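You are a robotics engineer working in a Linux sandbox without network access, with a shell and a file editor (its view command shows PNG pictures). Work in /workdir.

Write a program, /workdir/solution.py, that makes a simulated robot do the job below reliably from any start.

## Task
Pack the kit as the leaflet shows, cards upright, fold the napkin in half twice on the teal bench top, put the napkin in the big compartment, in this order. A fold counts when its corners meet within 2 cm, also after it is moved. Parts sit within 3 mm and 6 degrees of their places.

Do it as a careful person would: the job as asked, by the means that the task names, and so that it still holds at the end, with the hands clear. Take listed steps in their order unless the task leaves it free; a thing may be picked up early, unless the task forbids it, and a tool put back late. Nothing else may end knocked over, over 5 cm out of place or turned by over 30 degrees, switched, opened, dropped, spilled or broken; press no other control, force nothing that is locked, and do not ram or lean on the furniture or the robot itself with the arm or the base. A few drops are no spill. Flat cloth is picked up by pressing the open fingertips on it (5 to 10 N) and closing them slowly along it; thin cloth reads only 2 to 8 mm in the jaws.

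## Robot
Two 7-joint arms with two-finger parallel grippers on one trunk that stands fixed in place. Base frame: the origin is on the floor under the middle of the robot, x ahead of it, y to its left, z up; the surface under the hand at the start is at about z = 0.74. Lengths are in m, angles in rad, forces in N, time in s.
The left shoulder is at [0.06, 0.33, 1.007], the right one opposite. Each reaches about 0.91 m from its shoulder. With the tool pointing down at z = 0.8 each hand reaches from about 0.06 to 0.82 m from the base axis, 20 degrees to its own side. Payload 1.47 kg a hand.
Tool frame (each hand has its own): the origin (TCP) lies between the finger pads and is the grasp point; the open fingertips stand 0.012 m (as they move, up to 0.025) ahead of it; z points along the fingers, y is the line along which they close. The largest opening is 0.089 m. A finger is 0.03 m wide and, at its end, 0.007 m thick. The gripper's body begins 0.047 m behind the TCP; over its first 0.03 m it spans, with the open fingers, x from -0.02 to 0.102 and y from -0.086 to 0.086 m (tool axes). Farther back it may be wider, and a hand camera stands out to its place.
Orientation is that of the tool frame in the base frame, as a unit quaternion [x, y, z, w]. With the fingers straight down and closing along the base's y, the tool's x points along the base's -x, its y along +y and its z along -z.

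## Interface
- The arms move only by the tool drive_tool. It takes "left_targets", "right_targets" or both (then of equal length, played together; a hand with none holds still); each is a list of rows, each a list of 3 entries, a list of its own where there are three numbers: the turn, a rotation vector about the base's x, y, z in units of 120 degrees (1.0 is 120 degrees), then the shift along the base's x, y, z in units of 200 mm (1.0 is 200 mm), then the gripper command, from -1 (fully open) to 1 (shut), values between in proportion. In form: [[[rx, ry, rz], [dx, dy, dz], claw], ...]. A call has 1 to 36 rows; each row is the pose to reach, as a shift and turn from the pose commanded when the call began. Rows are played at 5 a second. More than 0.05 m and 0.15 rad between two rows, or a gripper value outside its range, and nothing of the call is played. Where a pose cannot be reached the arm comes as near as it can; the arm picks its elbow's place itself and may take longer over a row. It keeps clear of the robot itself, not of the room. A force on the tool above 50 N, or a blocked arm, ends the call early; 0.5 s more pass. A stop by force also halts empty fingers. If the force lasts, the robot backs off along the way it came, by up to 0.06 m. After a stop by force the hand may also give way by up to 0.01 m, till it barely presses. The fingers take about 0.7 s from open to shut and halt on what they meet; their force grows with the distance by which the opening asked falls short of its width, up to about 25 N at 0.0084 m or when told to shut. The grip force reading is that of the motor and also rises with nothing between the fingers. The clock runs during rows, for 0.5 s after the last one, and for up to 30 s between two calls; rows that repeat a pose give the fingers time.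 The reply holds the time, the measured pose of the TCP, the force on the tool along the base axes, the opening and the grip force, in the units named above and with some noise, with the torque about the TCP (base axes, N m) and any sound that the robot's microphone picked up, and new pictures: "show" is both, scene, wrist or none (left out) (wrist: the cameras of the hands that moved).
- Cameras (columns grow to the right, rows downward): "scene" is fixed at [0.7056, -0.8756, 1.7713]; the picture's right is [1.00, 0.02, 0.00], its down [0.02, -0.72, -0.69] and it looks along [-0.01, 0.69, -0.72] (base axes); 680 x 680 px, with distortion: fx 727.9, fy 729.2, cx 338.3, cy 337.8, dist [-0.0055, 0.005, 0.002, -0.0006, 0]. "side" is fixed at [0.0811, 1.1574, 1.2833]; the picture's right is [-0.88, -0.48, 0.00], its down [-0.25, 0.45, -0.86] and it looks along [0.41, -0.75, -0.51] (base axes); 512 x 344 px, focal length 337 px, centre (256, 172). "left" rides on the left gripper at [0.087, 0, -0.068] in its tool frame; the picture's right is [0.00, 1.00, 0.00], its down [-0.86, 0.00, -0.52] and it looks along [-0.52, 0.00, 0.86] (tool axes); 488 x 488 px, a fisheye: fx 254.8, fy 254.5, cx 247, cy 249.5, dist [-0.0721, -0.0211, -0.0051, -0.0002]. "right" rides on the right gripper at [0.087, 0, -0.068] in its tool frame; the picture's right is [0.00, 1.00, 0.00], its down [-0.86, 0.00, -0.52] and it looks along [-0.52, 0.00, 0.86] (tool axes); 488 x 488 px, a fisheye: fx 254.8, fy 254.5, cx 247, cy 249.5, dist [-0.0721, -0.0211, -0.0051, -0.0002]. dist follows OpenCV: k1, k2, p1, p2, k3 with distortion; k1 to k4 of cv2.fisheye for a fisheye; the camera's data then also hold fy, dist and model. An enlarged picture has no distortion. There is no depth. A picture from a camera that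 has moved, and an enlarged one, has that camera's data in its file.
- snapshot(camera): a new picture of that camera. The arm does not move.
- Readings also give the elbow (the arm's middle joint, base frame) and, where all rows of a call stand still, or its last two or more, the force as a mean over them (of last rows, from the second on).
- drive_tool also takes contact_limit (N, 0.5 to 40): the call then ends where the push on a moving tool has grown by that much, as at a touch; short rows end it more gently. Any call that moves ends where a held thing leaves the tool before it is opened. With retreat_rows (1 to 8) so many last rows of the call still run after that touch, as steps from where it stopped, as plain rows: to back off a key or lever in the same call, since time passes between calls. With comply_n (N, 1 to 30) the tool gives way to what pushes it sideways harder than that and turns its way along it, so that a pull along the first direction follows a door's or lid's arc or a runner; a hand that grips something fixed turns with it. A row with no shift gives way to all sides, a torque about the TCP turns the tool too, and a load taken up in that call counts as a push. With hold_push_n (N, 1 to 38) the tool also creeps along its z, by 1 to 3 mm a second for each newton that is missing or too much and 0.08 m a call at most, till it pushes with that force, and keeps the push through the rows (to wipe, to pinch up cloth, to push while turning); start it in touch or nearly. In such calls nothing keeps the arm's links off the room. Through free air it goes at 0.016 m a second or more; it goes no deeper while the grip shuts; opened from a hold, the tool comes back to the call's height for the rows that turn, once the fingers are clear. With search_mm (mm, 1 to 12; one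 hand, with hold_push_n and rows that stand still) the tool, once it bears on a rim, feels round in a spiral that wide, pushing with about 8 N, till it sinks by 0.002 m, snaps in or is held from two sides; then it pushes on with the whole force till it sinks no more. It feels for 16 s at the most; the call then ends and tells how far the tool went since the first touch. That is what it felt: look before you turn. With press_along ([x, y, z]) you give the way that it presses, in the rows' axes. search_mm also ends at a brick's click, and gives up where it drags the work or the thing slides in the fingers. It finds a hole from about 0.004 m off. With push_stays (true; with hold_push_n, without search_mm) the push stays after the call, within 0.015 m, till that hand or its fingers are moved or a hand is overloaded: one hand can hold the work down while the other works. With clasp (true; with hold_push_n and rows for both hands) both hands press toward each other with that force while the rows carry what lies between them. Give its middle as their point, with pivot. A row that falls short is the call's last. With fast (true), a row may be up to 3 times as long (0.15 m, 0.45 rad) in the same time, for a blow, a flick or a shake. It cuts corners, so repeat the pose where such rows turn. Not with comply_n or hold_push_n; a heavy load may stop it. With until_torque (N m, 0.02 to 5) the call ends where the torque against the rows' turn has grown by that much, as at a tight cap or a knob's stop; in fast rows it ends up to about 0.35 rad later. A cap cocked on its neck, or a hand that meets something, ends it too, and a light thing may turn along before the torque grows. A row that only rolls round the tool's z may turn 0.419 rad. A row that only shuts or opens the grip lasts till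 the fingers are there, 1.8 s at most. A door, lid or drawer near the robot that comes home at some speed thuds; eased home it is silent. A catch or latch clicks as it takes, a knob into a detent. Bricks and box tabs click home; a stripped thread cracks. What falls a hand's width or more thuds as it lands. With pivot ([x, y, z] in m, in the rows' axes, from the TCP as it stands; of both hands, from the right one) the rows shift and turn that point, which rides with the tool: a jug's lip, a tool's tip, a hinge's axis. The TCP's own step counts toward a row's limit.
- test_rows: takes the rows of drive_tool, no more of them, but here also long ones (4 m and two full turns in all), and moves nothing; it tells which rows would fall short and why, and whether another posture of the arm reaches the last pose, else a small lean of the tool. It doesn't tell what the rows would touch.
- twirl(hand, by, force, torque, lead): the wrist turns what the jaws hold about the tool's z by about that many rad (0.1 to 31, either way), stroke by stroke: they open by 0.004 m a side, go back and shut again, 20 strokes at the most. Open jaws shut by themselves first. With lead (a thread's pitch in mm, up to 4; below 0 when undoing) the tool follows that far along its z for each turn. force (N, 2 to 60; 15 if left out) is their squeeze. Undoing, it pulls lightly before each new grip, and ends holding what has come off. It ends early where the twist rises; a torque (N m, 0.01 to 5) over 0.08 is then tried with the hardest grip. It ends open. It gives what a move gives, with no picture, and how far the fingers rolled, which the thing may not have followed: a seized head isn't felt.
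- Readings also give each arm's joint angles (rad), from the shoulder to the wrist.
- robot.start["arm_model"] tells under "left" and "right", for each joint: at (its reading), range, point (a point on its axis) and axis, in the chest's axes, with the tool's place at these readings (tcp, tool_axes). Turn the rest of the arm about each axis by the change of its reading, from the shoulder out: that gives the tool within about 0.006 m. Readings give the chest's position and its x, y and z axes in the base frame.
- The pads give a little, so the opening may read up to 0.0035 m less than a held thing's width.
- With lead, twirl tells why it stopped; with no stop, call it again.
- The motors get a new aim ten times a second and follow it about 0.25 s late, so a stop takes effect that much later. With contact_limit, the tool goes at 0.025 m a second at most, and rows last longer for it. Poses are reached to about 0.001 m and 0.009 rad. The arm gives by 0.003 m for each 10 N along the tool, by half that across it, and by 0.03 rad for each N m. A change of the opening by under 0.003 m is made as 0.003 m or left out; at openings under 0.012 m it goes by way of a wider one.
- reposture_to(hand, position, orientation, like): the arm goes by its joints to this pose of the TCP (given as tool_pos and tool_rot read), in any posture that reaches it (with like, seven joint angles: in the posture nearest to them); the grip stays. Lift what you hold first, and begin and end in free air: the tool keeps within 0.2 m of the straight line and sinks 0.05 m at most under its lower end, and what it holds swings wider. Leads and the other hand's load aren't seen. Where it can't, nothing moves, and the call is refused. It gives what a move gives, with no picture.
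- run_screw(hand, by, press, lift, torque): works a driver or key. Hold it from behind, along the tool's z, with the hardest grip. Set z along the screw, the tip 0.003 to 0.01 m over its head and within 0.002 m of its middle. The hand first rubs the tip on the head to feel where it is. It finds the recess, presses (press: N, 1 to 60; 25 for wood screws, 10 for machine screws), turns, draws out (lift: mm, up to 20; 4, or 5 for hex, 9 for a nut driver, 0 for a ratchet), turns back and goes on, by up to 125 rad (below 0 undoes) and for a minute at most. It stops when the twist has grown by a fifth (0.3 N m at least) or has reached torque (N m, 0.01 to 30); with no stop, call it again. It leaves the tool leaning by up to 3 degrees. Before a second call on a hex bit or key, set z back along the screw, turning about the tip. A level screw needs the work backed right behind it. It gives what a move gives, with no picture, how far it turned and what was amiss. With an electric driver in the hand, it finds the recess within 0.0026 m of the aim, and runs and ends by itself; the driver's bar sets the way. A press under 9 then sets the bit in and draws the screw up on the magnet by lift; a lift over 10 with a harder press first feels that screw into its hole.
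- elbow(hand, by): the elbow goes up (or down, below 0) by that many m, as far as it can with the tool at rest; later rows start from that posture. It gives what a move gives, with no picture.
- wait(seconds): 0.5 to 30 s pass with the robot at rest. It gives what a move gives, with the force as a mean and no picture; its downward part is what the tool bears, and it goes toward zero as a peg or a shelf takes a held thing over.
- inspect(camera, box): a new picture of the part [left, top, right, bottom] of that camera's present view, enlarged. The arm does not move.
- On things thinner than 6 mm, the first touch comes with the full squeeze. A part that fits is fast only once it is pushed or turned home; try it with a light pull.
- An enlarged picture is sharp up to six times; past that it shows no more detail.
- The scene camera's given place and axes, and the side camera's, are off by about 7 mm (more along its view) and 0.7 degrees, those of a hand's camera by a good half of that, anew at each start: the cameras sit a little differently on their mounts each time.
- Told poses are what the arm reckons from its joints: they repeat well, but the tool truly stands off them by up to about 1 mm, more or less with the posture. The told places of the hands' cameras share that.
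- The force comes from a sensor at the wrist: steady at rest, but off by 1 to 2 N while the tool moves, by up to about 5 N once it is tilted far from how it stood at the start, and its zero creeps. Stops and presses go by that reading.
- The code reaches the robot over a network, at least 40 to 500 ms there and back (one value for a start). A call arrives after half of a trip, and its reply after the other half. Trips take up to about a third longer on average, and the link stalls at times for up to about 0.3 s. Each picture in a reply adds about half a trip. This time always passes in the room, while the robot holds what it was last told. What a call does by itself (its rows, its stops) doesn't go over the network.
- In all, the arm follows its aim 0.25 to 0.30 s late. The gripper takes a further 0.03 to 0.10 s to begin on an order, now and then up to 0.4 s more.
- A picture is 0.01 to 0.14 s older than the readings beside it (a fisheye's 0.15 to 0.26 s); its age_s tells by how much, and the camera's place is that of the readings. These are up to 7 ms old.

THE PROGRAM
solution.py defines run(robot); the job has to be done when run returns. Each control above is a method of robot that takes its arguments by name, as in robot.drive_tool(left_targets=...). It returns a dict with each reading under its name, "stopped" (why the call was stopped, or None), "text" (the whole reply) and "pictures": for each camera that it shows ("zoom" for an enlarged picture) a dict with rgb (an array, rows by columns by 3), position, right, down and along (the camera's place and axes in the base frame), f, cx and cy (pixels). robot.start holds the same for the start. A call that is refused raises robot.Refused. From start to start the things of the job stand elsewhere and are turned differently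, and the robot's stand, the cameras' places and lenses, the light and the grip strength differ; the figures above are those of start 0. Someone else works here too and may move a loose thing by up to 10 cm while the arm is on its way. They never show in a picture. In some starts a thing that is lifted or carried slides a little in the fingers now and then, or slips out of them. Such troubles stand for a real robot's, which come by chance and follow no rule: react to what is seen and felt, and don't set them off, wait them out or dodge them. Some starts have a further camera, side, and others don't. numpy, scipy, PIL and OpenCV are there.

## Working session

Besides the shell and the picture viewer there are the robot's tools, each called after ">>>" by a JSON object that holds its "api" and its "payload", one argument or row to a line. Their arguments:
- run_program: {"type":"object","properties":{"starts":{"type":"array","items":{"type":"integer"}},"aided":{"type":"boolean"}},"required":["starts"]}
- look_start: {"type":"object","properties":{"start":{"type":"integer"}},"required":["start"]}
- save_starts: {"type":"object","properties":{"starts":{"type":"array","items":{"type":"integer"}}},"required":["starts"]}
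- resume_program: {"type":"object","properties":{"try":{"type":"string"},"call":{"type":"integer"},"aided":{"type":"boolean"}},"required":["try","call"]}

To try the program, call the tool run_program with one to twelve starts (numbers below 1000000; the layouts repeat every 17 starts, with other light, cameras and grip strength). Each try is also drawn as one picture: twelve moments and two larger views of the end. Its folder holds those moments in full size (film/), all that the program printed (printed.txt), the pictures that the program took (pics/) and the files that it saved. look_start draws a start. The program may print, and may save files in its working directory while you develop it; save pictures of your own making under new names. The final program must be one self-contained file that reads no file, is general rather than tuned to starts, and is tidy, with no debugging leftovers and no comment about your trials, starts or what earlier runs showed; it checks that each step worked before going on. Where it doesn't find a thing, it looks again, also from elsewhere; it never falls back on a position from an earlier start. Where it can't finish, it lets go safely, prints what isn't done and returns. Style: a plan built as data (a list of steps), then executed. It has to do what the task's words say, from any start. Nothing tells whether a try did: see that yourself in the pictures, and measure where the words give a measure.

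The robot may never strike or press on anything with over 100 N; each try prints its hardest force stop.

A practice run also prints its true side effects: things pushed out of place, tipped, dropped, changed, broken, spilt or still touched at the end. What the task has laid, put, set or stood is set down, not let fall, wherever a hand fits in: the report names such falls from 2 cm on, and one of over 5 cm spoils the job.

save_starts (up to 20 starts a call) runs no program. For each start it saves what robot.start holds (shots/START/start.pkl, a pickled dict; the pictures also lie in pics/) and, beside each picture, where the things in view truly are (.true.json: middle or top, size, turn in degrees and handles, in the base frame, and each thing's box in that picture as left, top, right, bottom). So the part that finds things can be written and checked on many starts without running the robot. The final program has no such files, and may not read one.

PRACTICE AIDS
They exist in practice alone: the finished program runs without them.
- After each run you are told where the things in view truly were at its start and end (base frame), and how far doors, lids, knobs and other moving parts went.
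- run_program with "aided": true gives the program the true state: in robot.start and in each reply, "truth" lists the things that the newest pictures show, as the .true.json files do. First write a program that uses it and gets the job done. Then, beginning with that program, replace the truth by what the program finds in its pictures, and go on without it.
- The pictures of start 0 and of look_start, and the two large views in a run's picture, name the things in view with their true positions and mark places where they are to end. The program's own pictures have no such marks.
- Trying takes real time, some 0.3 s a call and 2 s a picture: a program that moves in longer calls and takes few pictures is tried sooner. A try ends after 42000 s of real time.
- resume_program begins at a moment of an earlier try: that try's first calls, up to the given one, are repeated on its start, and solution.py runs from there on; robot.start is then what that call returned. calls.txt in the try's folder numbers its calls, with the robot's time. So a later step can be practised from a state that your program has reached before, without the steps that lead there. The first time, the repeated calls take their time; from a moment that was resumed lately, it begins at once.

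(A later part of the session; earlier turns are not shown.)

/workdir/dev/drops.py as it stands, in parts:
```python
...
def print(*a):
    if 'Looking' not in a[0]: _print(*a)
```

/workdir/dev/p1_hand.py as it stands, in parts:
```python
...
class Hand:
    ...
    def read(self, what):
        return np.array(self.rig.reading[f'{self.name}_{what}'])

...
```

```bash
cd /workdir && ls runs | tail -20; grep -n -B6 -A6 STOP runs/103_start5/said.txt | cut -c1-220 | head -80; cat dev/seq.py
```

```text
101_start133
101_start135
101_start5
101_start7
102_start0
102_start12
102_start13
102_start14
102_start16
102_start4
102_start6
102_start8
103_start0
103_start12
103_start16
103_start4
103_start5
103_start7
103_start8
103_start9
22- 34   true-placed [0.1,0.9,1.1] tilt 92
23- 35  grip 0.00 [0.2,0.0,0.0] 0.96 -2.59
24- 36  held [0.0,-0.0,-13.0] [-0.1,-0.1,0.4] 0.96 0.89 0.89
25- 36   true-believed [-0.0,1.0,13.0] tilt 90
26- 36  lower 2 [-4.3] [-4.3,-0.1]
27- 36 divider 5.55 l w6+8 sw46 t75 r-0 j77,-28,21,108 | l w6+7 sw-52 t-15 r0 j39,-6,83,-47 0.06
28: 38   STOP 1 stopped in row 4 (left hand): the arm was blocked (hand on something outside); the commanded pose is now the m play<play<move<travel<travel<go
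29: 38   STOP 2 stopped in row 4 (left hand): the force on the tool passed its limit at 63 N (the readings are from after the  play<play<move<go<approach<advance
30- 39  pre stopped in row 4 (left hand): the force on the tool passed its limit at 63 N (the readings are from after the stop); the commanded pose is now the measured one [6.5,11.2,5.5] 9.43 0.85
31- 39   true-placed [0.4,9.5,-6.5] tilt 91
32- 39 divider 7.14 l w6+8 sw76 t74 r7 j74,-30,29,115 | l w6+7 sw-52 t-15 r0 j39,-6,83,-47 0.06
33- 42  pre None [-7.0,4.6,-2.4] 5.87 1.52
34- 42   true-placed [0.8,0.2,1.0] tilt 90
35- 42 divider 8.47 l w6+8 sw73 t73 r8 j84,-16,14,110 | l w6+7 sw-52 t-15 r0 j39,-6,83,-47 0.06
36- 45  pre None [-1.0,0.1,-1.0] 0.57 0.91
37- 45   true-placed [-0.2,-0.0,2.0] tilt 90
38- 45  grip 0.00 [0.0,-0.3,0.0] 1.00 -0.06
39- 46  box [0.6,0.6,-0.4,0.0,0.1,2.9] 0.81 313
40- 46   true-believed [-0.2,-1.8,1.0] tilt 7
41: 46   STOP 0 stopped in row 4 (left hand): the force on the tool changed by as much as was asked; the commanded pose now li play<play<move<move<sink<lower
42- 46  lower 3 [27.7,25.2,22.0,14.8,-0.7] [0.2,-0.3]
43- 46   true-placed [-0.0,-1.7,0.0] tilt 0
44: 46   STOP 1 stopped in row 7 (left hand): the force on the tool changed by as much as was asked; the commanded pose now li play<play<move<feel_seated<confirm<attempt
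45- 46  tap True 0.77
46- 46   true-placed [-0.0,-1.7,0.0] tilt 0
47- 46 == garlic bulb 453
48- 46 garlic bulb 1.85 r w39+8 sw16 t15 r0 j123,5,17,-22 | r w39+4 sw-25 t15 r0 j55,-4,50,29 0.14
49- 47  pre None [-0.7,-0.9,0.0] 0.0000 1.51
50- 47   true-placed [0.4,0.8,-0.0] tilt 0
--
63- 61  pre None [-0.2,-0.1,0.0] 0.0000 1.63
64- 61   true-placed [0.7,0.4,-0.0] tilt 0
65- 62  grip -0.0004 [0.2,-0.3,-0.4] 0.83 -0.24
66- 63  held [-0.1,-0.1,-0.2] [0.1,-0.7,0.0] 0.83 0.99 0.99
67- 64  box [0.0,-0.1,-0.6,0.0,-0.0,-0.4] 0.97 127
68- 64   true-believed [-0.1,0.9,0.9] tilt 0
69: 64   STOP 1 stopped in row 6 (right hand): the force on the tool changed by as much as was asked; the commanded pose now l play<play<move<move<sink<lower
70- 64  lower 3 [-0.7] [0.1,0.2]
71- 65  sits [-0.3,0.2,0.0] 1.77
72- 65 == vinegar bottle 634
73- 65 vinegar bottle 1.27 r w18+8 sw-5 t5 r0 j134,-1,37,6 | r w18+4 sw3 t5 r0 j54,0,66,-3 0.14
74- 66  pre None [0.2,-0.9,0.0] 0.0000 1.18
75- 66   true-placed [0.7,0.0,-0.5] tilt 0
76- 67  grip 0.0008 [-0.1,-0.0,-0.5] 0.77 -0.12
77- 68  held [0.0,0.0,0.1] [0.1,-0.1,0.0] 0.77 0.80 0.80
78- 69  box [0.3,-0.0,-0.5,-0.0,-0.0,-0.7] 0.99 156
79- 69   true-believed [-0.2,0.4,1.2] tilt 3
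80: 69   STOP 1 stopped in row 6 (right hand): the force on the tool changed by as much as was asked; the commanded pose now l play<play<move<move<sink<lower
81- 69  lower 3 [-0.4] [0.3,-0.2]
82- 70  sits [0.2,-0.2,0.0] 1.48
83- 70 == tamper 672
84- 70 tamper 1.02 r w22+8 sw-4 t5 r-0 j131,-1,33,5 | r w22+4 sw27 t5 r0 j62,1,61,-28 0.14
85- 71  pre None [-1.2,-0.9,0.0] 0.0000 1.54
86- 71   true-placed [1.5,0.1,-0.0] tilt 0
87- 72  grip -0.0003 [0.7,-0.1,-0.4] 0.89 -0.32
88- 73  held [0.1,0.1,0.1] [0.7,0.3,0.1] 0.89 0.88 0.88
89- 74  box [0.2,-0.4,-0.8,0.0,-0.0,2.1] 0.99 125
90- 74   true-believed [-0.1,1.3,0.7] tilt 1
91: 74   STOP 1 stopped in row 7 (right hand): the force on the tool changed by as much as was asked; the commanded pose now l play<play<move<move<sink<lower
92- 74  lower 0 [-0.5] [0.7,-0.3]
93- 75  sits [-0.2,-0.0,0.0] 1.27
94- 75 == dill jar 706
95- 75 dill jar 1.01 l w30+8 sw-0 t20 r-0 j94,0,25,0 | l w30+4 sw1 t20 r0 j102,0,22,2 0.09
96- 76  pre None [0.2,-0.9,0.0] 0.0000 1.56
97- 76   true-placed [-0.4,0.3,-0.0] tilt 0
98- 77  grip -0.0008 [-0.1,0.3,0.1] 0.88 -0.04
99- 78  held [-0.0,0.0,-0.2] [0.2,-0.3,0.1] 0.88 0.94 0.94
100- 79  box [0.1,0.9,-0.5,0.0,0.0,2.4] 0.89 127
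101- 79   true-believed [0.5,0.1,-0.3] tilt 0
102: 79   STOP 0 stopped in row 7 (left hand): the force on the tool changed by as much as was asked; the commanded pose now li play<play<move<move<sink<lower
103- 79  lower 0 [-0.0] [0.4,0.0]
104- 80  sits [0.7,-0.6,0.0] 1.69
105- 80 == mustard jar 759
106- 80 mustard jar 1.22 l w30+8 sw-3 t25 r-0 j79,1,25,-5 | l w30+4 sw-15 t25 r0 j98,6,19,-23 0.09
107- 81  pre None [0.5,-0.5,0.0] 0.0000 1.47
108- 81   true-placed [-0.5,0.0,-0.0] tilt 0
109- 82  grip -0.0004 [-0.1,0.4,-0.1] 0.95 0.32
110- 83  held [0.1,-0.2,0.4] [0.0,0.5,0.0] 0.95 0.99 0.99
111- 84  box [0.1,-0.3,-0.7,-0.0,-0.0,-0.9] 1.00 108
112- 84   true-believed [-0.3,-0.2,-0.2] tilt 0
import sys, re
def short(l):
    l = re.sub(r' +', ' ', l.strip()); n, _, l = l.partition(' ')
    if 'STOP' in l and 'changed by' in l or 'UNWIND' in l or l.startswith(('survey', 'held', 'box ', 'DROP')): return None
    if l.startswith('pre'): m = re.search(r'(\[.*\]) (\S+) (\S+)$', l); return f"@{n} pre{'!' if 'None' not in l else ''} {float(m[2]):.0f}d {m[3]}"
    if l.startswith('true-'): m = re.search(r'(\[.*\]) tilt (\d+)', l); return f"e{[round(v) for v in eval(m[1])]}t{m[2]}".replace(' ', '')
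    if ' | ' in l: m = re.search(r'(\d+)\.\d+ (\w w\d+)\S+ (sw\S+ t\S+ r\S+).*\| \w \S+ (sw\S+ t\S+).* (\S+)$', l); return f"\n  P{m[1]} {m[2]} {m[3]}>{m[4]} {m[5]}:"
    if l.startswith('grip'): return 'grip ' + ' '.join(l.split()[-2:])
    if l.startswith('TRUE'): m = re.search(r'(\[.*?\]) tilt (\d+) err (\[.*\])', l); return m and sys.argv[2] in l and f"TRUE{[round(v) for v in eval(m[1])]}t{m[2]}e{max(map(abs, eval(m[3]))):.0f}".replace(' ', '')
    if l.startswith('lower'): return 'lower' + str([round(v) for v in eval(l.split()[2])]).replace(' ', '')
    return re.sub(r'stopped in row.*changed.* (\S+)$', r'touch \1', l).split(' j')[0][:70]
for blk in open(f'/workdir/runs/{sys.argv[1]}/said.txt').read().split('== ')[1:]:
    if sys.argv[2] in blk.split('\n')[0]:
        blk = blk[blk.find('DROP'):] if 'DROP' in blk else blk
        print('##', sys.argv[1], sys.argv[2], '\n'.join(' '.join(filter(None, map(short, blk.split('\n')[1:]))).split('\n')[:int(sys.argv[3]) if len(sys.argv) > 3 else 9]))
```

```bash
cd /workdir && head -32 runs/103_start5/said.txt | cut -c1-220; python3 dev/show.py 103_start5 "35,36,37,38,39,41" 3 400
```

```text
  1  spot 0.75 None
  7 left cal [-2.6,2.8,-1.4,9.0,2.1,-3.3] 0.90
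  8  spot 0.77 [1.3,0.4,0.0]
 14 right cal [0.3,2.5,7.0,8.8,1.0,-0.4] 0.93
 18 survey [] []
 18 == divider 99
 18 divider 2.31 r w6+8 sw-11 t10 r-0 j126,-3,24,15 | r w6+7 sw68 t10 r0 j87,7,48,-76 0.06
 20  pre None [-0.3,-0.3,-0.0] 0.12 1.49
 20   true-placed [-0.1,0.7,0.0] tilt 0
 20  grip 0.00 [0.0,-0.1,0.0] 1.00 -0.26
 20  DROP 13 19 [609.4,-92.5,155.2]
 20   true-placed [-45.4,-34.9,4.0] tilt 92
 20  tap False -6.50
 20   true-placed [-45.4,-34.9,4.0] tilt 92
 28 survey [] ['divider']
 28   TRUE divider [6.9,-30.4,33.0] tilt 92 err [-0.0,0.4,0.5]
 28 divider 20.00 r w46+8 sw40 t10 r3 j112,4,29,-44 | r w46+4 sw78 t-75 r0 j53,-36,101,-58 0.07
 31  pre None [-0.7,1.9,0.1] 5.74 1.69
 31   true-placed [0.3,1.0,0.9] tilt 92
 31 divider 19.94 r w46+8 sw39 t15 r0 j114,11,27,-51 | r w46+4 sw78 t-75 r0 j53,-36,101,-58 0.07
 34  pre None [0.2,-0.6,-0.1] 4.95 1.71
 34   true-placed [0.1,0.9,1.1] tilt 92
 35  grip 0.00 [0.2,0.0,0.0] 0.96 -2.59
 36  held [0.0,-0.0,-13.0] [-0.1,-0.1,0.4] 0.96 0.89 0.89
 36   true-believed [-0.0,1.0,13.0] tilt 90
 36  lower 2 [-4.3] [-4.3,-0.1]
 36 divider 5.55 l w6+8 sw46 t75 r-0 j77,-28,21,108 | l w6+7 sw-52 t-15 r0 j39,-6,83,-47 0.06
 38   STOP 1 stopped in row 4 (left hand): the arm was blocked (hand on something outside); the commanded pose is now the m play<play<move<travel<travel<go
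 38   STOP 2 stopped in row 4 (left hand): the force on the tool passed its limit at 63 N (the readings are from after the  play<play<move<go<approach<advance
 39  pre stopped in row 4 (left hand): the force on the tool passed its limit at 63 N (the readings are from after the stop); the commanded pose is now the measured one [6.5,11.2,5.5] 9.43 0.85
 39   true-placed [0.4,9.5,-6.5] tilt 91
 39 divider 7.14 l w6+8 sw76 t74 r7 j74,-30,29,115 | l w6+7 sw-52 t-15 r0 j39,-6,83,-47 0.06
```

View /tmp/m1.png

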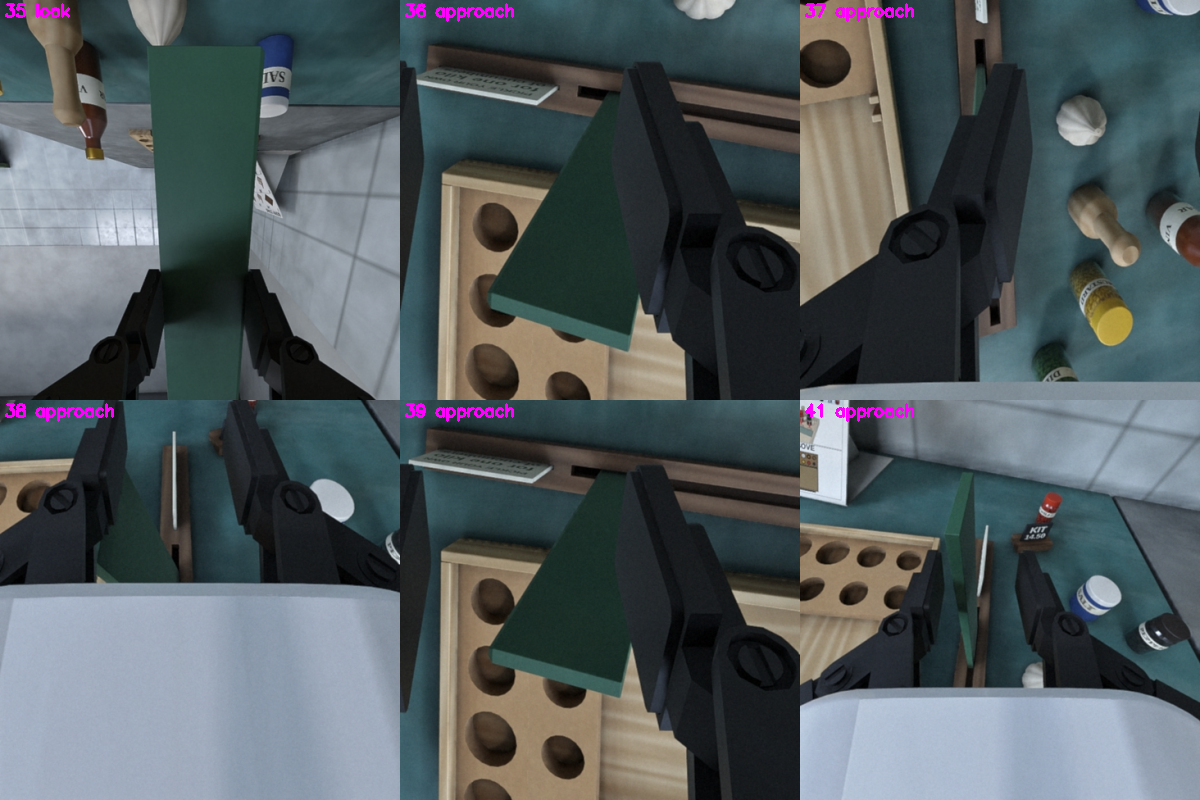

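```bash
cd /workdir && for s in 0 4 5 7 8 9 12 16; do python3 dev/seq.py 103_start$s ticket 7 | cut -c1-230; done
```

```text
## 103_start0 ticket TRUE[70,-153,10]t90e2 
  P19 r w48 sw-109 t8 r-8>sw74 t68 0.05: @120 pre 89d 1.44 e[1,2,-2]t90 
  P39 r w50 sw-109 t-5 r-1>sw-114 t60 -0.07: @123 pre 3d 1.58 e[0,1,-1]t90 grip 0.69 -2.67 e[0,0,-1]t90 lower[2,2] 
  P11 l w4 sw45 t35 r-0>sw-50 t-55 -0.17: @128 pre 0d 1.57 e[1,0,0]t90 NO GRIP touch 0.01 TRUE[-91,-187,28]t90e4 
  P115 r w50 sw69 t73 r0>sw74 t68 0.07: @139 pre 90d 1.15 e[1,1,5]t90 
  P3 r w4 sw-22 t15 r-0>sw52 t15 -0.17: @141 pre 1d 1.40 e[1,0,5]t90 grip 1.00 -0.21 e[-1,1,5]t90 lower[6,6] tamp -3.60 e[0,1,1]t90 lower[10,9,9,9,9,9] tamp -2.60 e[0,1,0]t89 lower[11,11,11,11,11] tamp -0.30 e[0,1,-1]t89 lower[12,
## 103_start4 ticket TRUE[-84,-208,2]t90e2 
  P119 r w50 sw-90 t-15 r0>sw92 t75 -0.03: @141 pre 0d 1.51 e[-1,0,0]t90 grip 0.70 -0.65 e[1,-1,0]t92 lower[1] 
  P118 r w50 sw92 t75 r-0>sw92 t75 -0.03: @146 pre 90d 1.17 e[0,-1,3]t90 price ticket inf @149 pre 2d 1.28 e[0,-1,0]t90 shove [30.3,-51.8,0.0] r w20+4 sw46 t0 r0 shoved None [30.3,-52.2,19.1] @152 pre 173d 0.74 TRUE[-49,-140,13]t9
  P7 r w48 sw66 t47 r-14>sw-15 t10 -0.17: @163 pre 89d 1.14 e[1,0,3]t90 
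  P128 r w50 sw-89 t12 r7>sw-93 t60 -0.03: @166 pre 84d 0.95 e[0,-3,-3]t90 
  P5 r w48 sw91 t47 r1>sw-15 t-10 -0.17: @169 pre 89d 1.26 e[0,0,-5]t90 
  P121 r w50 sw-92 t14 r0>sw-93 t68 -0.03: @172 pre 2d 1.23 e[0,-1,-2]t90 grip 0.91 -3.05 e[0,-2,1]t90 lower[11,11,11,11,11] e[1,-2,1]t90 lower[11,11,11,11,11] e[1,-2,3]t90 lower[9,9,9,9,9,8] e[2,0,17]t90 lower[-4] 
## 103_start5 ticket e[69,6,-21]t90 tap False -7.12 e[69,6,-21]t90 TRUE[-104,-59,8]t90e0 
  P25 r w50 sw65 t-15 r-0>sw82 t75 0.07: @173 pre 1d 1.74 e[0,0,0]t90 grip 1.00 -0.95 e[0,1,1]t91 lower[-1] 
  P32 r w4 sw-11 t35 r-0>sw-115 t-55 -0.17: @178 pre 1d 1.41 e[1,1,0]t90 NO GRIP touch 0.01 TRUE[48,-176,28]t90e1 
  P115 r w50 sw77 t70 r-2>sw82 t68 0.07: @189 pre 179d 1.12 e[1,-1,-1]t90 
  P4 l w48 sw-46 t35 r-0>sw58 t35 -0.17: @190 pre 1d 1.64 e[1,0,-1]t90 grip 0.96 0.05 e[-1,0,-1]t90 lower[11,11,11,11,11] e[0,0,2]t90 lower[11,10,10,10,9,9] e[0,0,1]t90 lower[10,9,9,9,9,9] e[1,1,2]t90 lower[8,8,8,8,8,8] e[1,0,2]t9
## 103_start7 ticket e[-2,0,0]t6 tap True 1.10 e[0,0,0]t2
## 103_start8 ticket e[59,-12,-21]t90 tap False -7.68 e[59,-12,-21]t90 TRUE[-114,-71,8]t90e9 
  P15 l w48 sw-69 t-5 r3>sw51 t68 -0.17: @103 pre 170d 1.61 e[-1,-1,0]t90 price ticket inf @106 pre 0d 1.67 e[0,0,0]t90 shove [51.5,30.9,0.0] l w20+4 sw21 t0 r0 shoved None [51.7,29.7,3.1] @109 pre 0d 1.72 e[1,0,0]t90 
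  P23 r w50 sw42 t-15 r0>sw81 t75 -0.03: @112 pre 0d 1.62 e[0,0,0]t90 grip 1.00 -1.35 e[0,1,1]t90 lower[11,11,11,11,11] e[0,1,0]t90 lower[11,11,11,11,11] e[1,1,1]t90 lower[0] 
  P113 r w50 sw81 t75 r-0>sw81 t75 -0.03: @119 pre 2d 1.22 e[1,1,1]t90 grip 0.43 -3.60 e[0,1,1]t92 lower[11,12,11,11,11] e[-1,1,1]t91 lower[12,11,11,11,11] e[-1,1,1]t91 lower[-1] 
  P113 r w50 sw81 t75 r-0>sw81 t75 -0.03: @126 pre 178d 1.25 e[0,0,1]t90 
  P113 r w50 sw82 t73 r1>sw81 t75 -0.03: @129 pre 2d 1.37 e[0,0,1]t90 grip 0.52 -2.97 e[0,1,1]t90 lower[11,11,11,11,11] e[0,1,8]t91 lower[5,5] e[0,2,8]t91 lower[-3] 
  P113 r w50 sw81 t75 r-0>sw81 t75 -0.03: @136 pre 4d 1.34 e[1,0,3]t90 
## 103_start9 ticket TRUE[-81,-140,13]t60e10 
  P120 l w50 sw-43 t16 r-1>sw-44 t68 -0.03: @114 pre 177d 1.33 e[-2,4,-10]t60 price ticket inf @117 pre 178d 1.20 e[0,2,-3]t60 
  P16 l w48 sw-41 t6 r-5>sw49 t68 -0.17: @120 pre 6d 1.45 e[-1,-2,-1]t60 grip 0.93 -3.04 e[1,0,2]t2 lower[10,10,10,10,7,-2] e[0,1,0]t0 tap True 1.20 e[1,1,0]t2
## 103_start12 ticket TRUE[62,-266,2]t90e0 
  P18 r w48 sw-85 t-15 r-0>sw81 t75 0.01: @121 pre 0d 1.64 e[1,0,0]t90 grip 0.88 -0.51 e[0,0,0]t0 lower[20,20,20,19,18] e[0,-1,1]t1 lower[18,12,12,12,12] e[0,0,0]t2 lower[12,12,12,12,12] e[0,-1,6]t2 lower[6,6] e[-1,0,6]t2 lower[-4
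  P4 r w4 sw-11 t15 r0>sw62 t15 -0.17: @130 pre 1d 1.17 e[0,0,-4]t0 
  P4 r w4 sw-12 t15 r1>sw62 t15 -0.17: @132 pre 1d 1.17 e[0,0,-4]t0 grip 1.00 -0.52 e[0,0,-5]t0 lower[4,4] tamp 4.04 e[0,0,0]t1 lower[0] e[2,0,0]t6 tap True 1.42 e[0,0,0]t0
## 103_start16 ticket e[87,4,-21]t90 tap False -6.73 e[87,4,-21]t90 TRUE[-86,-48,8]t90e1 
  P20 r w48 sw42 t-15 r0>sw92 t75 -0.01: @195 pre 0d 1.81 e[0,0,0]t90 grip 1.00 -0.91 e[-1,2,-1]t4 lower[13,13,13,13,8,1] 
  P5 r w4 sw-1 t5 r0>sw65 t5 -0.17: @200 pre 9d 0.00 TRUE[-12,-179,28]t20e290 
  P4 r w4 sw-23 t47 r0>sw65 t-15 -0.17: @211 pre 90d 0.47 TRUE[-12,-179,28]t20e411 price ticket inf @222 pre! 161d 0.91 e[-392,-291,9]t20 price ticket inf @225 pre! 63d 0.00 TRUE[-12,-179,28]t20e425 price ticket inf @236 pre! 117d
  P114 l w50 sw-36 t51 r3>sw-40 t75 0.01: @264 pre 85d 1.30 e[-1,1,3]t20 
  P3 r w4 sw12 t-25 r-20>sw65 t-30 -0.17: @267 pre 3d 1.47 e[0,0,0]t20 grip 1.00 -0.87 e[0,-1,0]t0 lower[10,-4] e[-25,1,-27]t90 tap False -6.97 e[-25,1,-27]t90 TRUE[-198,-58,2]t90e5 price ticket inf @279 pre 10d 1.61 e[-1,0,0]t90 
  P24 r w50 sw40 t-15 r0>sw91 t75 0.01: @288 pre 0d 1.68 e[0,0,0]t90 grip 1.00 -0.75 e[0,0,1]t90 lower[12,11,11,11,9,-1] 
```

```bash
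cd /workdir && for s in 0 4 5 7 8 9 12 16; do python3 dev/seq.py 103_start$s gift 7 | cut -c1-230; done
```

```text
## 103_start0 gift TRUE[-12,-140,31]t80e1 
  P120 r w58 sw30 t34 r-8>sw-106 t-68 0.08: @95 pre 179d 1.79 e[0,1,0]t80 
  P113 r w58 sw33 t-1 r-9>sw74 t75 0.08: @98 pre 0d 1.81 e[0,1,0]t80 grip 1.00 -2.74 e[0,1,1]t90 lower[0] 
  P9 l w3 sw37 t55 r0>sw-59 t-35 -0.17: @103 pre 158d 1.51 e[1,0,0]t90 
  P6 l w3 sw-1 t57 r-22>sw-59 t-25 -0.17: @106 pre 1d 1.60 e[1,0,-1]t90 grip 1.00 -0.39 e[0,0,-1]t0 lower[1] e[2,0,0]t4 tap True 1.07 e[0,0,0]t1
## 103_start4 gift e[48,-35,-26]t90 tap False -7.30 e[48,-35,-26]t90 TRUE[-126,0,7]t90e0 gift card inf @110 pre 180d 1.78 e[1,0,0]t90 gift card inf @113 pre 0d 1.76 e[0,0,0]t90 shove [40.0,0.1,0.0] r w23+4 sw-19 t0 r0 shoved None 
  P26 r w58 sw73 t-15 r0>sw92 t75 0.04: @119 pre 0d 1.78 e[0,0,0]t90 grip 0.99 -1.19 e[-1,0,0]t90 lower[12,12,12,12,2,0] 
  P22 r w3 sw-0 t35 r-0>sw62 t-55 -0.17: @124 pre 20d 1.48 e[0,-2,3]t90 
  P17 r w3 sw11 t32 r20>sw62 t-55 -0.17: @127 pre 3d 1.59 e[0,0,1]t90 grip 1.00 -0.24 e[0,1,0]t1 lower[11,0] e[-2,0,0]t4 tap True 1.02 e[0,-1,0]t1
## 103_start5 gift e[-30,-6,-23]t107 tap False -7.13 e[-30,-6,-23]t107 TRUE[-204,33,10]t107e1 gift card inf @108 pre 4d 1.79 e[0,0,-1]t107 shove [-22.8,-138.1,0.0] l w23+4 sw55 t0 r0 shoved None [-22.5,-137.3,-10.0] @111 pre 91d 0
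  P25 r w58 sw58 t-15 r0>sw82 t75 0.08: @151 pre 0d 1.77 e[1,0,0]t90 grip 1.00 -1.19 e[-1,1,0]t90 lower[-1] 
  P2 l w3 sw46 t65 r-0>sw-38 t-25 -0.17: @156 pre 20d 1.23 e[-1,-2,2]t90 
  P21 r w3 sw1 t34 r20>sw52 t-55 -0.17: @159 pre 3d 1.56 e[0,0,0]t90 grip 1.00 -0.47 e[0,0,0]t0 lower[4,0] e[0,-1,0]t1 tap True 0.79 e[-1,-1,0]t1
## 103_start7 gift TRUE[-48,-50,7]t90e1 
  P25 r w58 sw79 t-15 r0>sw77 t75 0.12: @86 pre 0d 1.68 e[0,0,0]t90 grip 1.00 -1.19 e[0,0,1]t89 lower[0] 
  P3 l w3 sw37 t55 r-0>sw-53 t-35 -0.17: @91 pre 179d 1.30 e[0,-2,-1]t90 
  P119 r w58 sw76 t55 r1>sw-110 t75 -0.02: @94 pre 179d 1.63 e[1,0,0]t90 
  P113 r w58 sw75 t53 r-0>sw77 t75 0.12: @97 pre 0d 1.57 e[1,-1,0]t90 grip 1.00 -3.28 e[0,0,0]t90 lower[0] 
  P3 l w3 sw37 t55 r-0>sw-53 t-35 -0.17: @102 pre 180d 1.46 e[0,0,-2]t90 
  P121 r w58 sw77 t75 r-0>sw-110 t75 -0.02: @105 pre 180d 1.30 e[0,0,0]t90 
## 103_start8 gift e[24,-22,2]t1 tap False -6.87 e[24,-22,2]t1 TRUE[-149,13,35]t1e4 
  P2 r w3 sw54 t25 r-0>sw55 t25 -0.17: @89 pre 4d 1.33 e[0,1,-4]t1 grip 1.00 0.23 e[0,0,-4]t0 lower[4,4] e[0,1,0]t1 tap True 0.70 e[-1,1,0]t1
## 103_start9 gift TRUE[-32,-119,37]t91e1 
  P114 r w58 sw74 t37 r1>sw81 t75 0.05: @92 pre 1d 1.37 e[0,0,0]t91 grip 1.00 -3.60 e[0,1,0]t90 lower[0] 
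  P3 l w3 sw45 t55 r-0>sw-49 t-35 -0.17: @97 pre 19d 1.23 e[0,-2,0]t90 
  P14 r w3 sw2 t38 r19>sw50 t-50 -0.17: @100 pre 3d 1.56 e[0,0,0]t90 grip 1.00 -0.41 e[0,0,0]t0 lower[-1] e[0,-1,0]t1 tap True 0.80 e[1,0,0]t4
## 103_start12 gift TRUE[10,-56,33]t100e1 gift card inf @107 pre 1d 1.72 e[1,0,-1]t100 TROUBLE no hand can take the gift card to its seat
## 103_start16 gift e[34,-30,-10]t55 tap False -7.48 e[34,-30,-10]t55 TRUE[-137,8,23]t55e2 gift card inf @94 pre 1d 1.73 e[1,0,-1]t55 shove [39.9,-2.6,0.0] r w23+4 sw-30 t0 r0 shoved None [40.2,-2.8,-0.7] @97 pre 180d 1.70 e[1,0,-
```

```bash
cd /workdir && python3 - <<'E'
import glob,re,collections
H=collections.defaultdict(list)
for f in sorted(glob.glob('runs/09[0-9]_*/said.txt')+glob.glob('runs/10[0-3]_*/said.txt')):
    for blk in open(f).read().split('== ')[1:]:
        name=blk.split('\n')[0]
        for k in ('divider','gift','ticket'):
            if k in name:
                last=None
                for l in blk.split('\n'):
                    m=re.search(r'lower \d (\[.*?\])',l)
                    if m: last=eval(m[1])
                    m=re.search(r'tap (\w+)',l)
                    if m and last: H[k,m[1]].append(round(last[-1],1)); last=None
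for k,v in H.items(): print(k,len(v),sorted(v)[:12],sorted(v)[-6:])
E
python3 dev/seq.py 103_start16 gift 12 | cut -c1-1500; python3 dev/seq.py 103_start5 gift 1 | cut -c1-900; cat dev/mc_flat.py; cat dev/lib.py | head -30
```

```text
('divider', 'True') 53 [-0.9, -0.7, -0.6, -0.5, -0.5, -0.4, -0.4, -0.3, -0.3, -0.3, -0.2, -0.2] [0.3, 0.3, 0.3, 0.5, 0.7, 1.7]
('gift', 'True') 40 [-1.2, -1.0, -0.7, -0.5, -0.3, -0.3, -0.2, -0.2, -0.2, -0.2, -0.1, -0.1] [0.6, 0.9, 1.0, 1.8, 3.7, 5.0]
('ticket', 'True') 35 [-2.9, -2.6, -1.9, -1.9, -1.9, -1.1, -0.6, -0.6, -0.5, -0.4, -0.4, -0.4] [0.1, 0.2, 0.3, 0.3, 0.5, 0.5]
('ticket', 'False') 1 [-4.2] [-4.2]
## 103_start16 gift e[34,-30,-10]t55 tap False -7.48 e[34,-30,-10]t55 TRUE[-137,8,23]t55e2 gift card inf @94 pre 1d 1.73 e[1,0,-1]t55 shove [39.9,-2.6,0.0] r w23+4 sw-30 t0 r0 shoved None [40.2,-2.8,-0.7] @97 pre 180d 1.70 e[1,0,-2]t55 gift card inf @100 pre 2d 1.75 e[1,0,-1]t55 shove [39.9,-2.6,0.0] r w23+4 sw-30 t0 r0 shoved None [40.6,-2.7,-2.2] @103 pre 180d 1.74 e[1,0,-1]t55 gift card inf @106 pre 3d 1.67 e[1,0,0]t55 shove [39.9,-2.6,0.0] r w23+4 sw-30 t0 r0 shoved None [40.1,-2.0,-0.2] @109 pre 4d 1.71 e[1,0,-1]t55 gift card inf @112 pre 2d 1.74 e[1,0,-1]t55 shove [39.9,-2.6,0.0] r w23+4 sw-30 t0 r0 shoved None [39.7,-2.8,0.2] @115 pre 2d 1.66 e[1,0,-1]t54 gift card inf @118 pre 1d 1.73 e[2,0,-1]t54 shove [39.9,-2.6,0.0] r w23+4 sw-30 t0 r0 shoved None [39.8,-2.6,-1.0] @121 pre 1d 1.64 e[1,0,-1]t54 gift card inf @124 pre 1d 1.74 e[2,0,-1]t54 shove [39.9,-2.6,0.0] r w23+4 sw-30 t0 r0 shoved None [40.0,-2.6,-0.6] @127 pre 180d 1.63 e[1,0,-2]t54 gift card inf @130 pre 2d 1.70 e[2,0,-1]t54 shove [39.9,-2.6,0.0] r w23+4 sw-30 t0 r0 shoved None [39.5,-2.7,-1.7] @133 pre 180d 1.64 e[1,-1,-1]t54 gift card inf @136 pre 1d 1.73 e[1,-1,-1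]t54 shove [39.9,-2.6,0.0] r w23+4 sw-30 t0 r0 shoved None [39.9,-2.7,-1.6] @139 pre 0d 1.60 e[1,0,-2]t54 gift card inf @142 pre 1d 1.73 e[2,-1,-1]t54 shove [39.9,-2.6,0.0] r w23+4 sw-31 t0 r0 shoved None [39.7,-2.6,-2.1] @145 pre 1d 1.60 e[-1,0,-1]t54 gift card inf @148 pre 3d 1.69 e[0,0,-2]t54 shove [39.9,-2.6,0.0] r w23+4 sw-30 t0 r0 shoved Non
## 103_start5 gift e[-30,-6,-23]t107 tap False -7.13 e[-30,-6,-23]t107 TRUE[-204,33,10]t107e1 gift card inf @108 pre 4d 1.79 e[0,0,-1]t107 shove [-22.8,-138.1,0.0] l w23+4 sw55 t0 r0 shoved None [-22.5,-137.3,-10.0] @111 pre 91d 0.21 TRUE[-206,23,10]t107e2 gift card inf @122 pre 180d 1.80 e[0,0,0]t107 gift card inf @125 pre 0d 1.83 e[0,1,0]t107 shove [-22.8,-138.1,0.0] l w23+4 sw56 t0 r0 shoved None [-22.4,-137.5,-9.8] @128 pre 165d 0.07 TRUE[-209,18,1]t90e1 gift card inf @139 pre 0d 1.59 e[0,0,0]t90 shove [-24.8,-54.7,0.0] l w23+4 sw56 t0 r0 shoved None [-24.1,-54.7,2.5] @142 pre 1d 1.77 e[0,0,0]t90 gift card inf @145 pre 0d 1.82 e[0,0,0]t90 shove [-6.5,-39.5,0.0] l w23+4 sw62 t0 r0 shoved None [-6.2,-39.9,2.6] @148 pre 0d 1.83 e[1,0,0]t90 
import sys; sys.path.insert(0,'/workdir/dev')
from tplan import *
import lib, multiprocessing as mp
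from scipy.spatial import cKDTree
lib.say = lambda *a: LAST.append(a); lib.describe = desc; LAST = []
cv2.setNumThreads(1)
def one(seed):
    rng = np.random.default_rng(seed); n, k = seed % 17, 9 + (seed % 3 == 2)
    rig, pk = scene(n, k); part = list(pk.parts.values())[k]; a, b = part.pose.p, pk.box(part.seat.p); room = pk.room(part); tree = cKDTree(room.points[:, :2])
    while True:
        p = a + rng.uniform(0, 1) * (b - a) + rng.normal(0, 0.045, 3); p[2] = room.ground(p)
        part.pose = upright(p, rng.uniform(0, 6.28)) @ Pose([0, -part.height / 2, part.thickness / 2], turn([-np.pi / 2, 0, 0])); mine = part.pose(part.cloud); g = room.ground(mine)
        if tree.query(mine[:, :2])[0].min() > 0.006 and np.ptp(g) == 0 and g[0] < BENCH + 0.01: break
    o = f'{seed} {part.name[:4]} {(pk.box.inv()(p)[:2] * 1000).round()} top{np.degrees(bearing(part.pose.R[:, 2])):.0f} gap{tree.query(mine[:, :2])[0].min() * 1000:.0f}'; t0 = time.time()
    try:
        goal, take, put = pk.plan(part); r = LAST[-1]; o += f' | {r[1]:.0f} {r[2][:-0 or None].split(" j")[0]} > {r[4].split(" j")[0]} {time.time() - t0:.0f}s'
        if goal.gap(part.seat)[0] > 0.02:
            for lean in (0, 0.33, -0.33):
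                foot = part.middle(put.pose) - (part.length / 2 - 0.006) * UP
                part.pose = Pose(foot, turn(lean * put.pose.R[:, 2])) @ (put.pose + -foot)
                try: pk.plan(part); r = LAST[-1]; o += f' | {r[1]:.0f} {r[2].split(" j")[0] if not lean else ""}'
                except Trouble: o += ' | X'
    except Trouble: o += ' NONE'
    return o
if __name__ == '__main__':
    with mp.Pool() as P: print('\n'.join(P.map(one, eval(sys.argv[1]), 1)))
import sys, glob, pickle, time, json
sys.path.insert(0, '/workdir/dev')
from show import *
for _f in sorted(glob.glob('/workdir/dev/p[0-9]_*.py')): exec(compile(open(_f).read(), _f, 'exec'))
np.set_printoptions(precision=2, suppress=True, linewidth=170)
def mkview(l, fix=None):
    R = l['told'][1]
    v = View(dict(rgb=l['rgb'], position=l['told'][0], right=R[:, 0], down=R[:, 1], along=R[:, 2], f=l['f'][0], fy=l['f'][1], cx=l['c'][0] + .5, cy=l['c'][1] + .5, model=l['model'], dist=l['k']), l['width']); v.tcp = Pose(*l['tcp'])
    v.eye = v.told.nudged(l['fix'] if fix is None else fix); v.l = l
    return v
def truth(start, cam='scene'):
    T = {}
    for f in glob.glob(f'/workdir/shots/{start % 17}/pics/*.true.json'):
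        T.update({t['name']: t for t in json.load(open(f))['things']})
    return T
def tbox(T): return upright([*T['gift box']['centre'][:2], BENCH], rad(T['gift box']['yaw'] + 90))
def draw(view, rows, eye, mask=None, reach=0.001, k=2):
    im = cv2.resize(view.rgb, None, fx=k, fy=k, interpolation=cv2.INTER_CUBIC)
    mask = np.zeros(view.rgb.shape[:2], np.uint8) if mask is None else mask
    m = cv2.resize(mask, None, fx=k, fy=k); im[(m > 0) & (cv2.erode(m, np.ones((3, 3))) == 0)] = (0, 255, 255)
    P, px, n, w, sc = trace(view, rows, eye, mask, reach)
    for p in view.project(P, eye): cv2.circle(im, tuple(np.round((p + .5) * k - .5).astype(int)), 2, (0, 255, 0), -1)
    for p in px[w > 0.2]: cv2.circle(im, tuple(np.round((p + .5) * k - .5).astype(int)), 1, (255, 0, 0), -1)
    return im
TN={'divider':'box divider','garlic bulb':'garlic bulb','salt pot':'salt pot','vinegar bottle':'vinegar bottle','tamper':'wooden tamper','dill jar':'dill seed jar','mustard jar':'mustard seed jar','chilli jar':'chilli flake jar','peppercorn jar':'peppercorn jar','gift card':'gift card','price ticket':'kit price ticket'}
```

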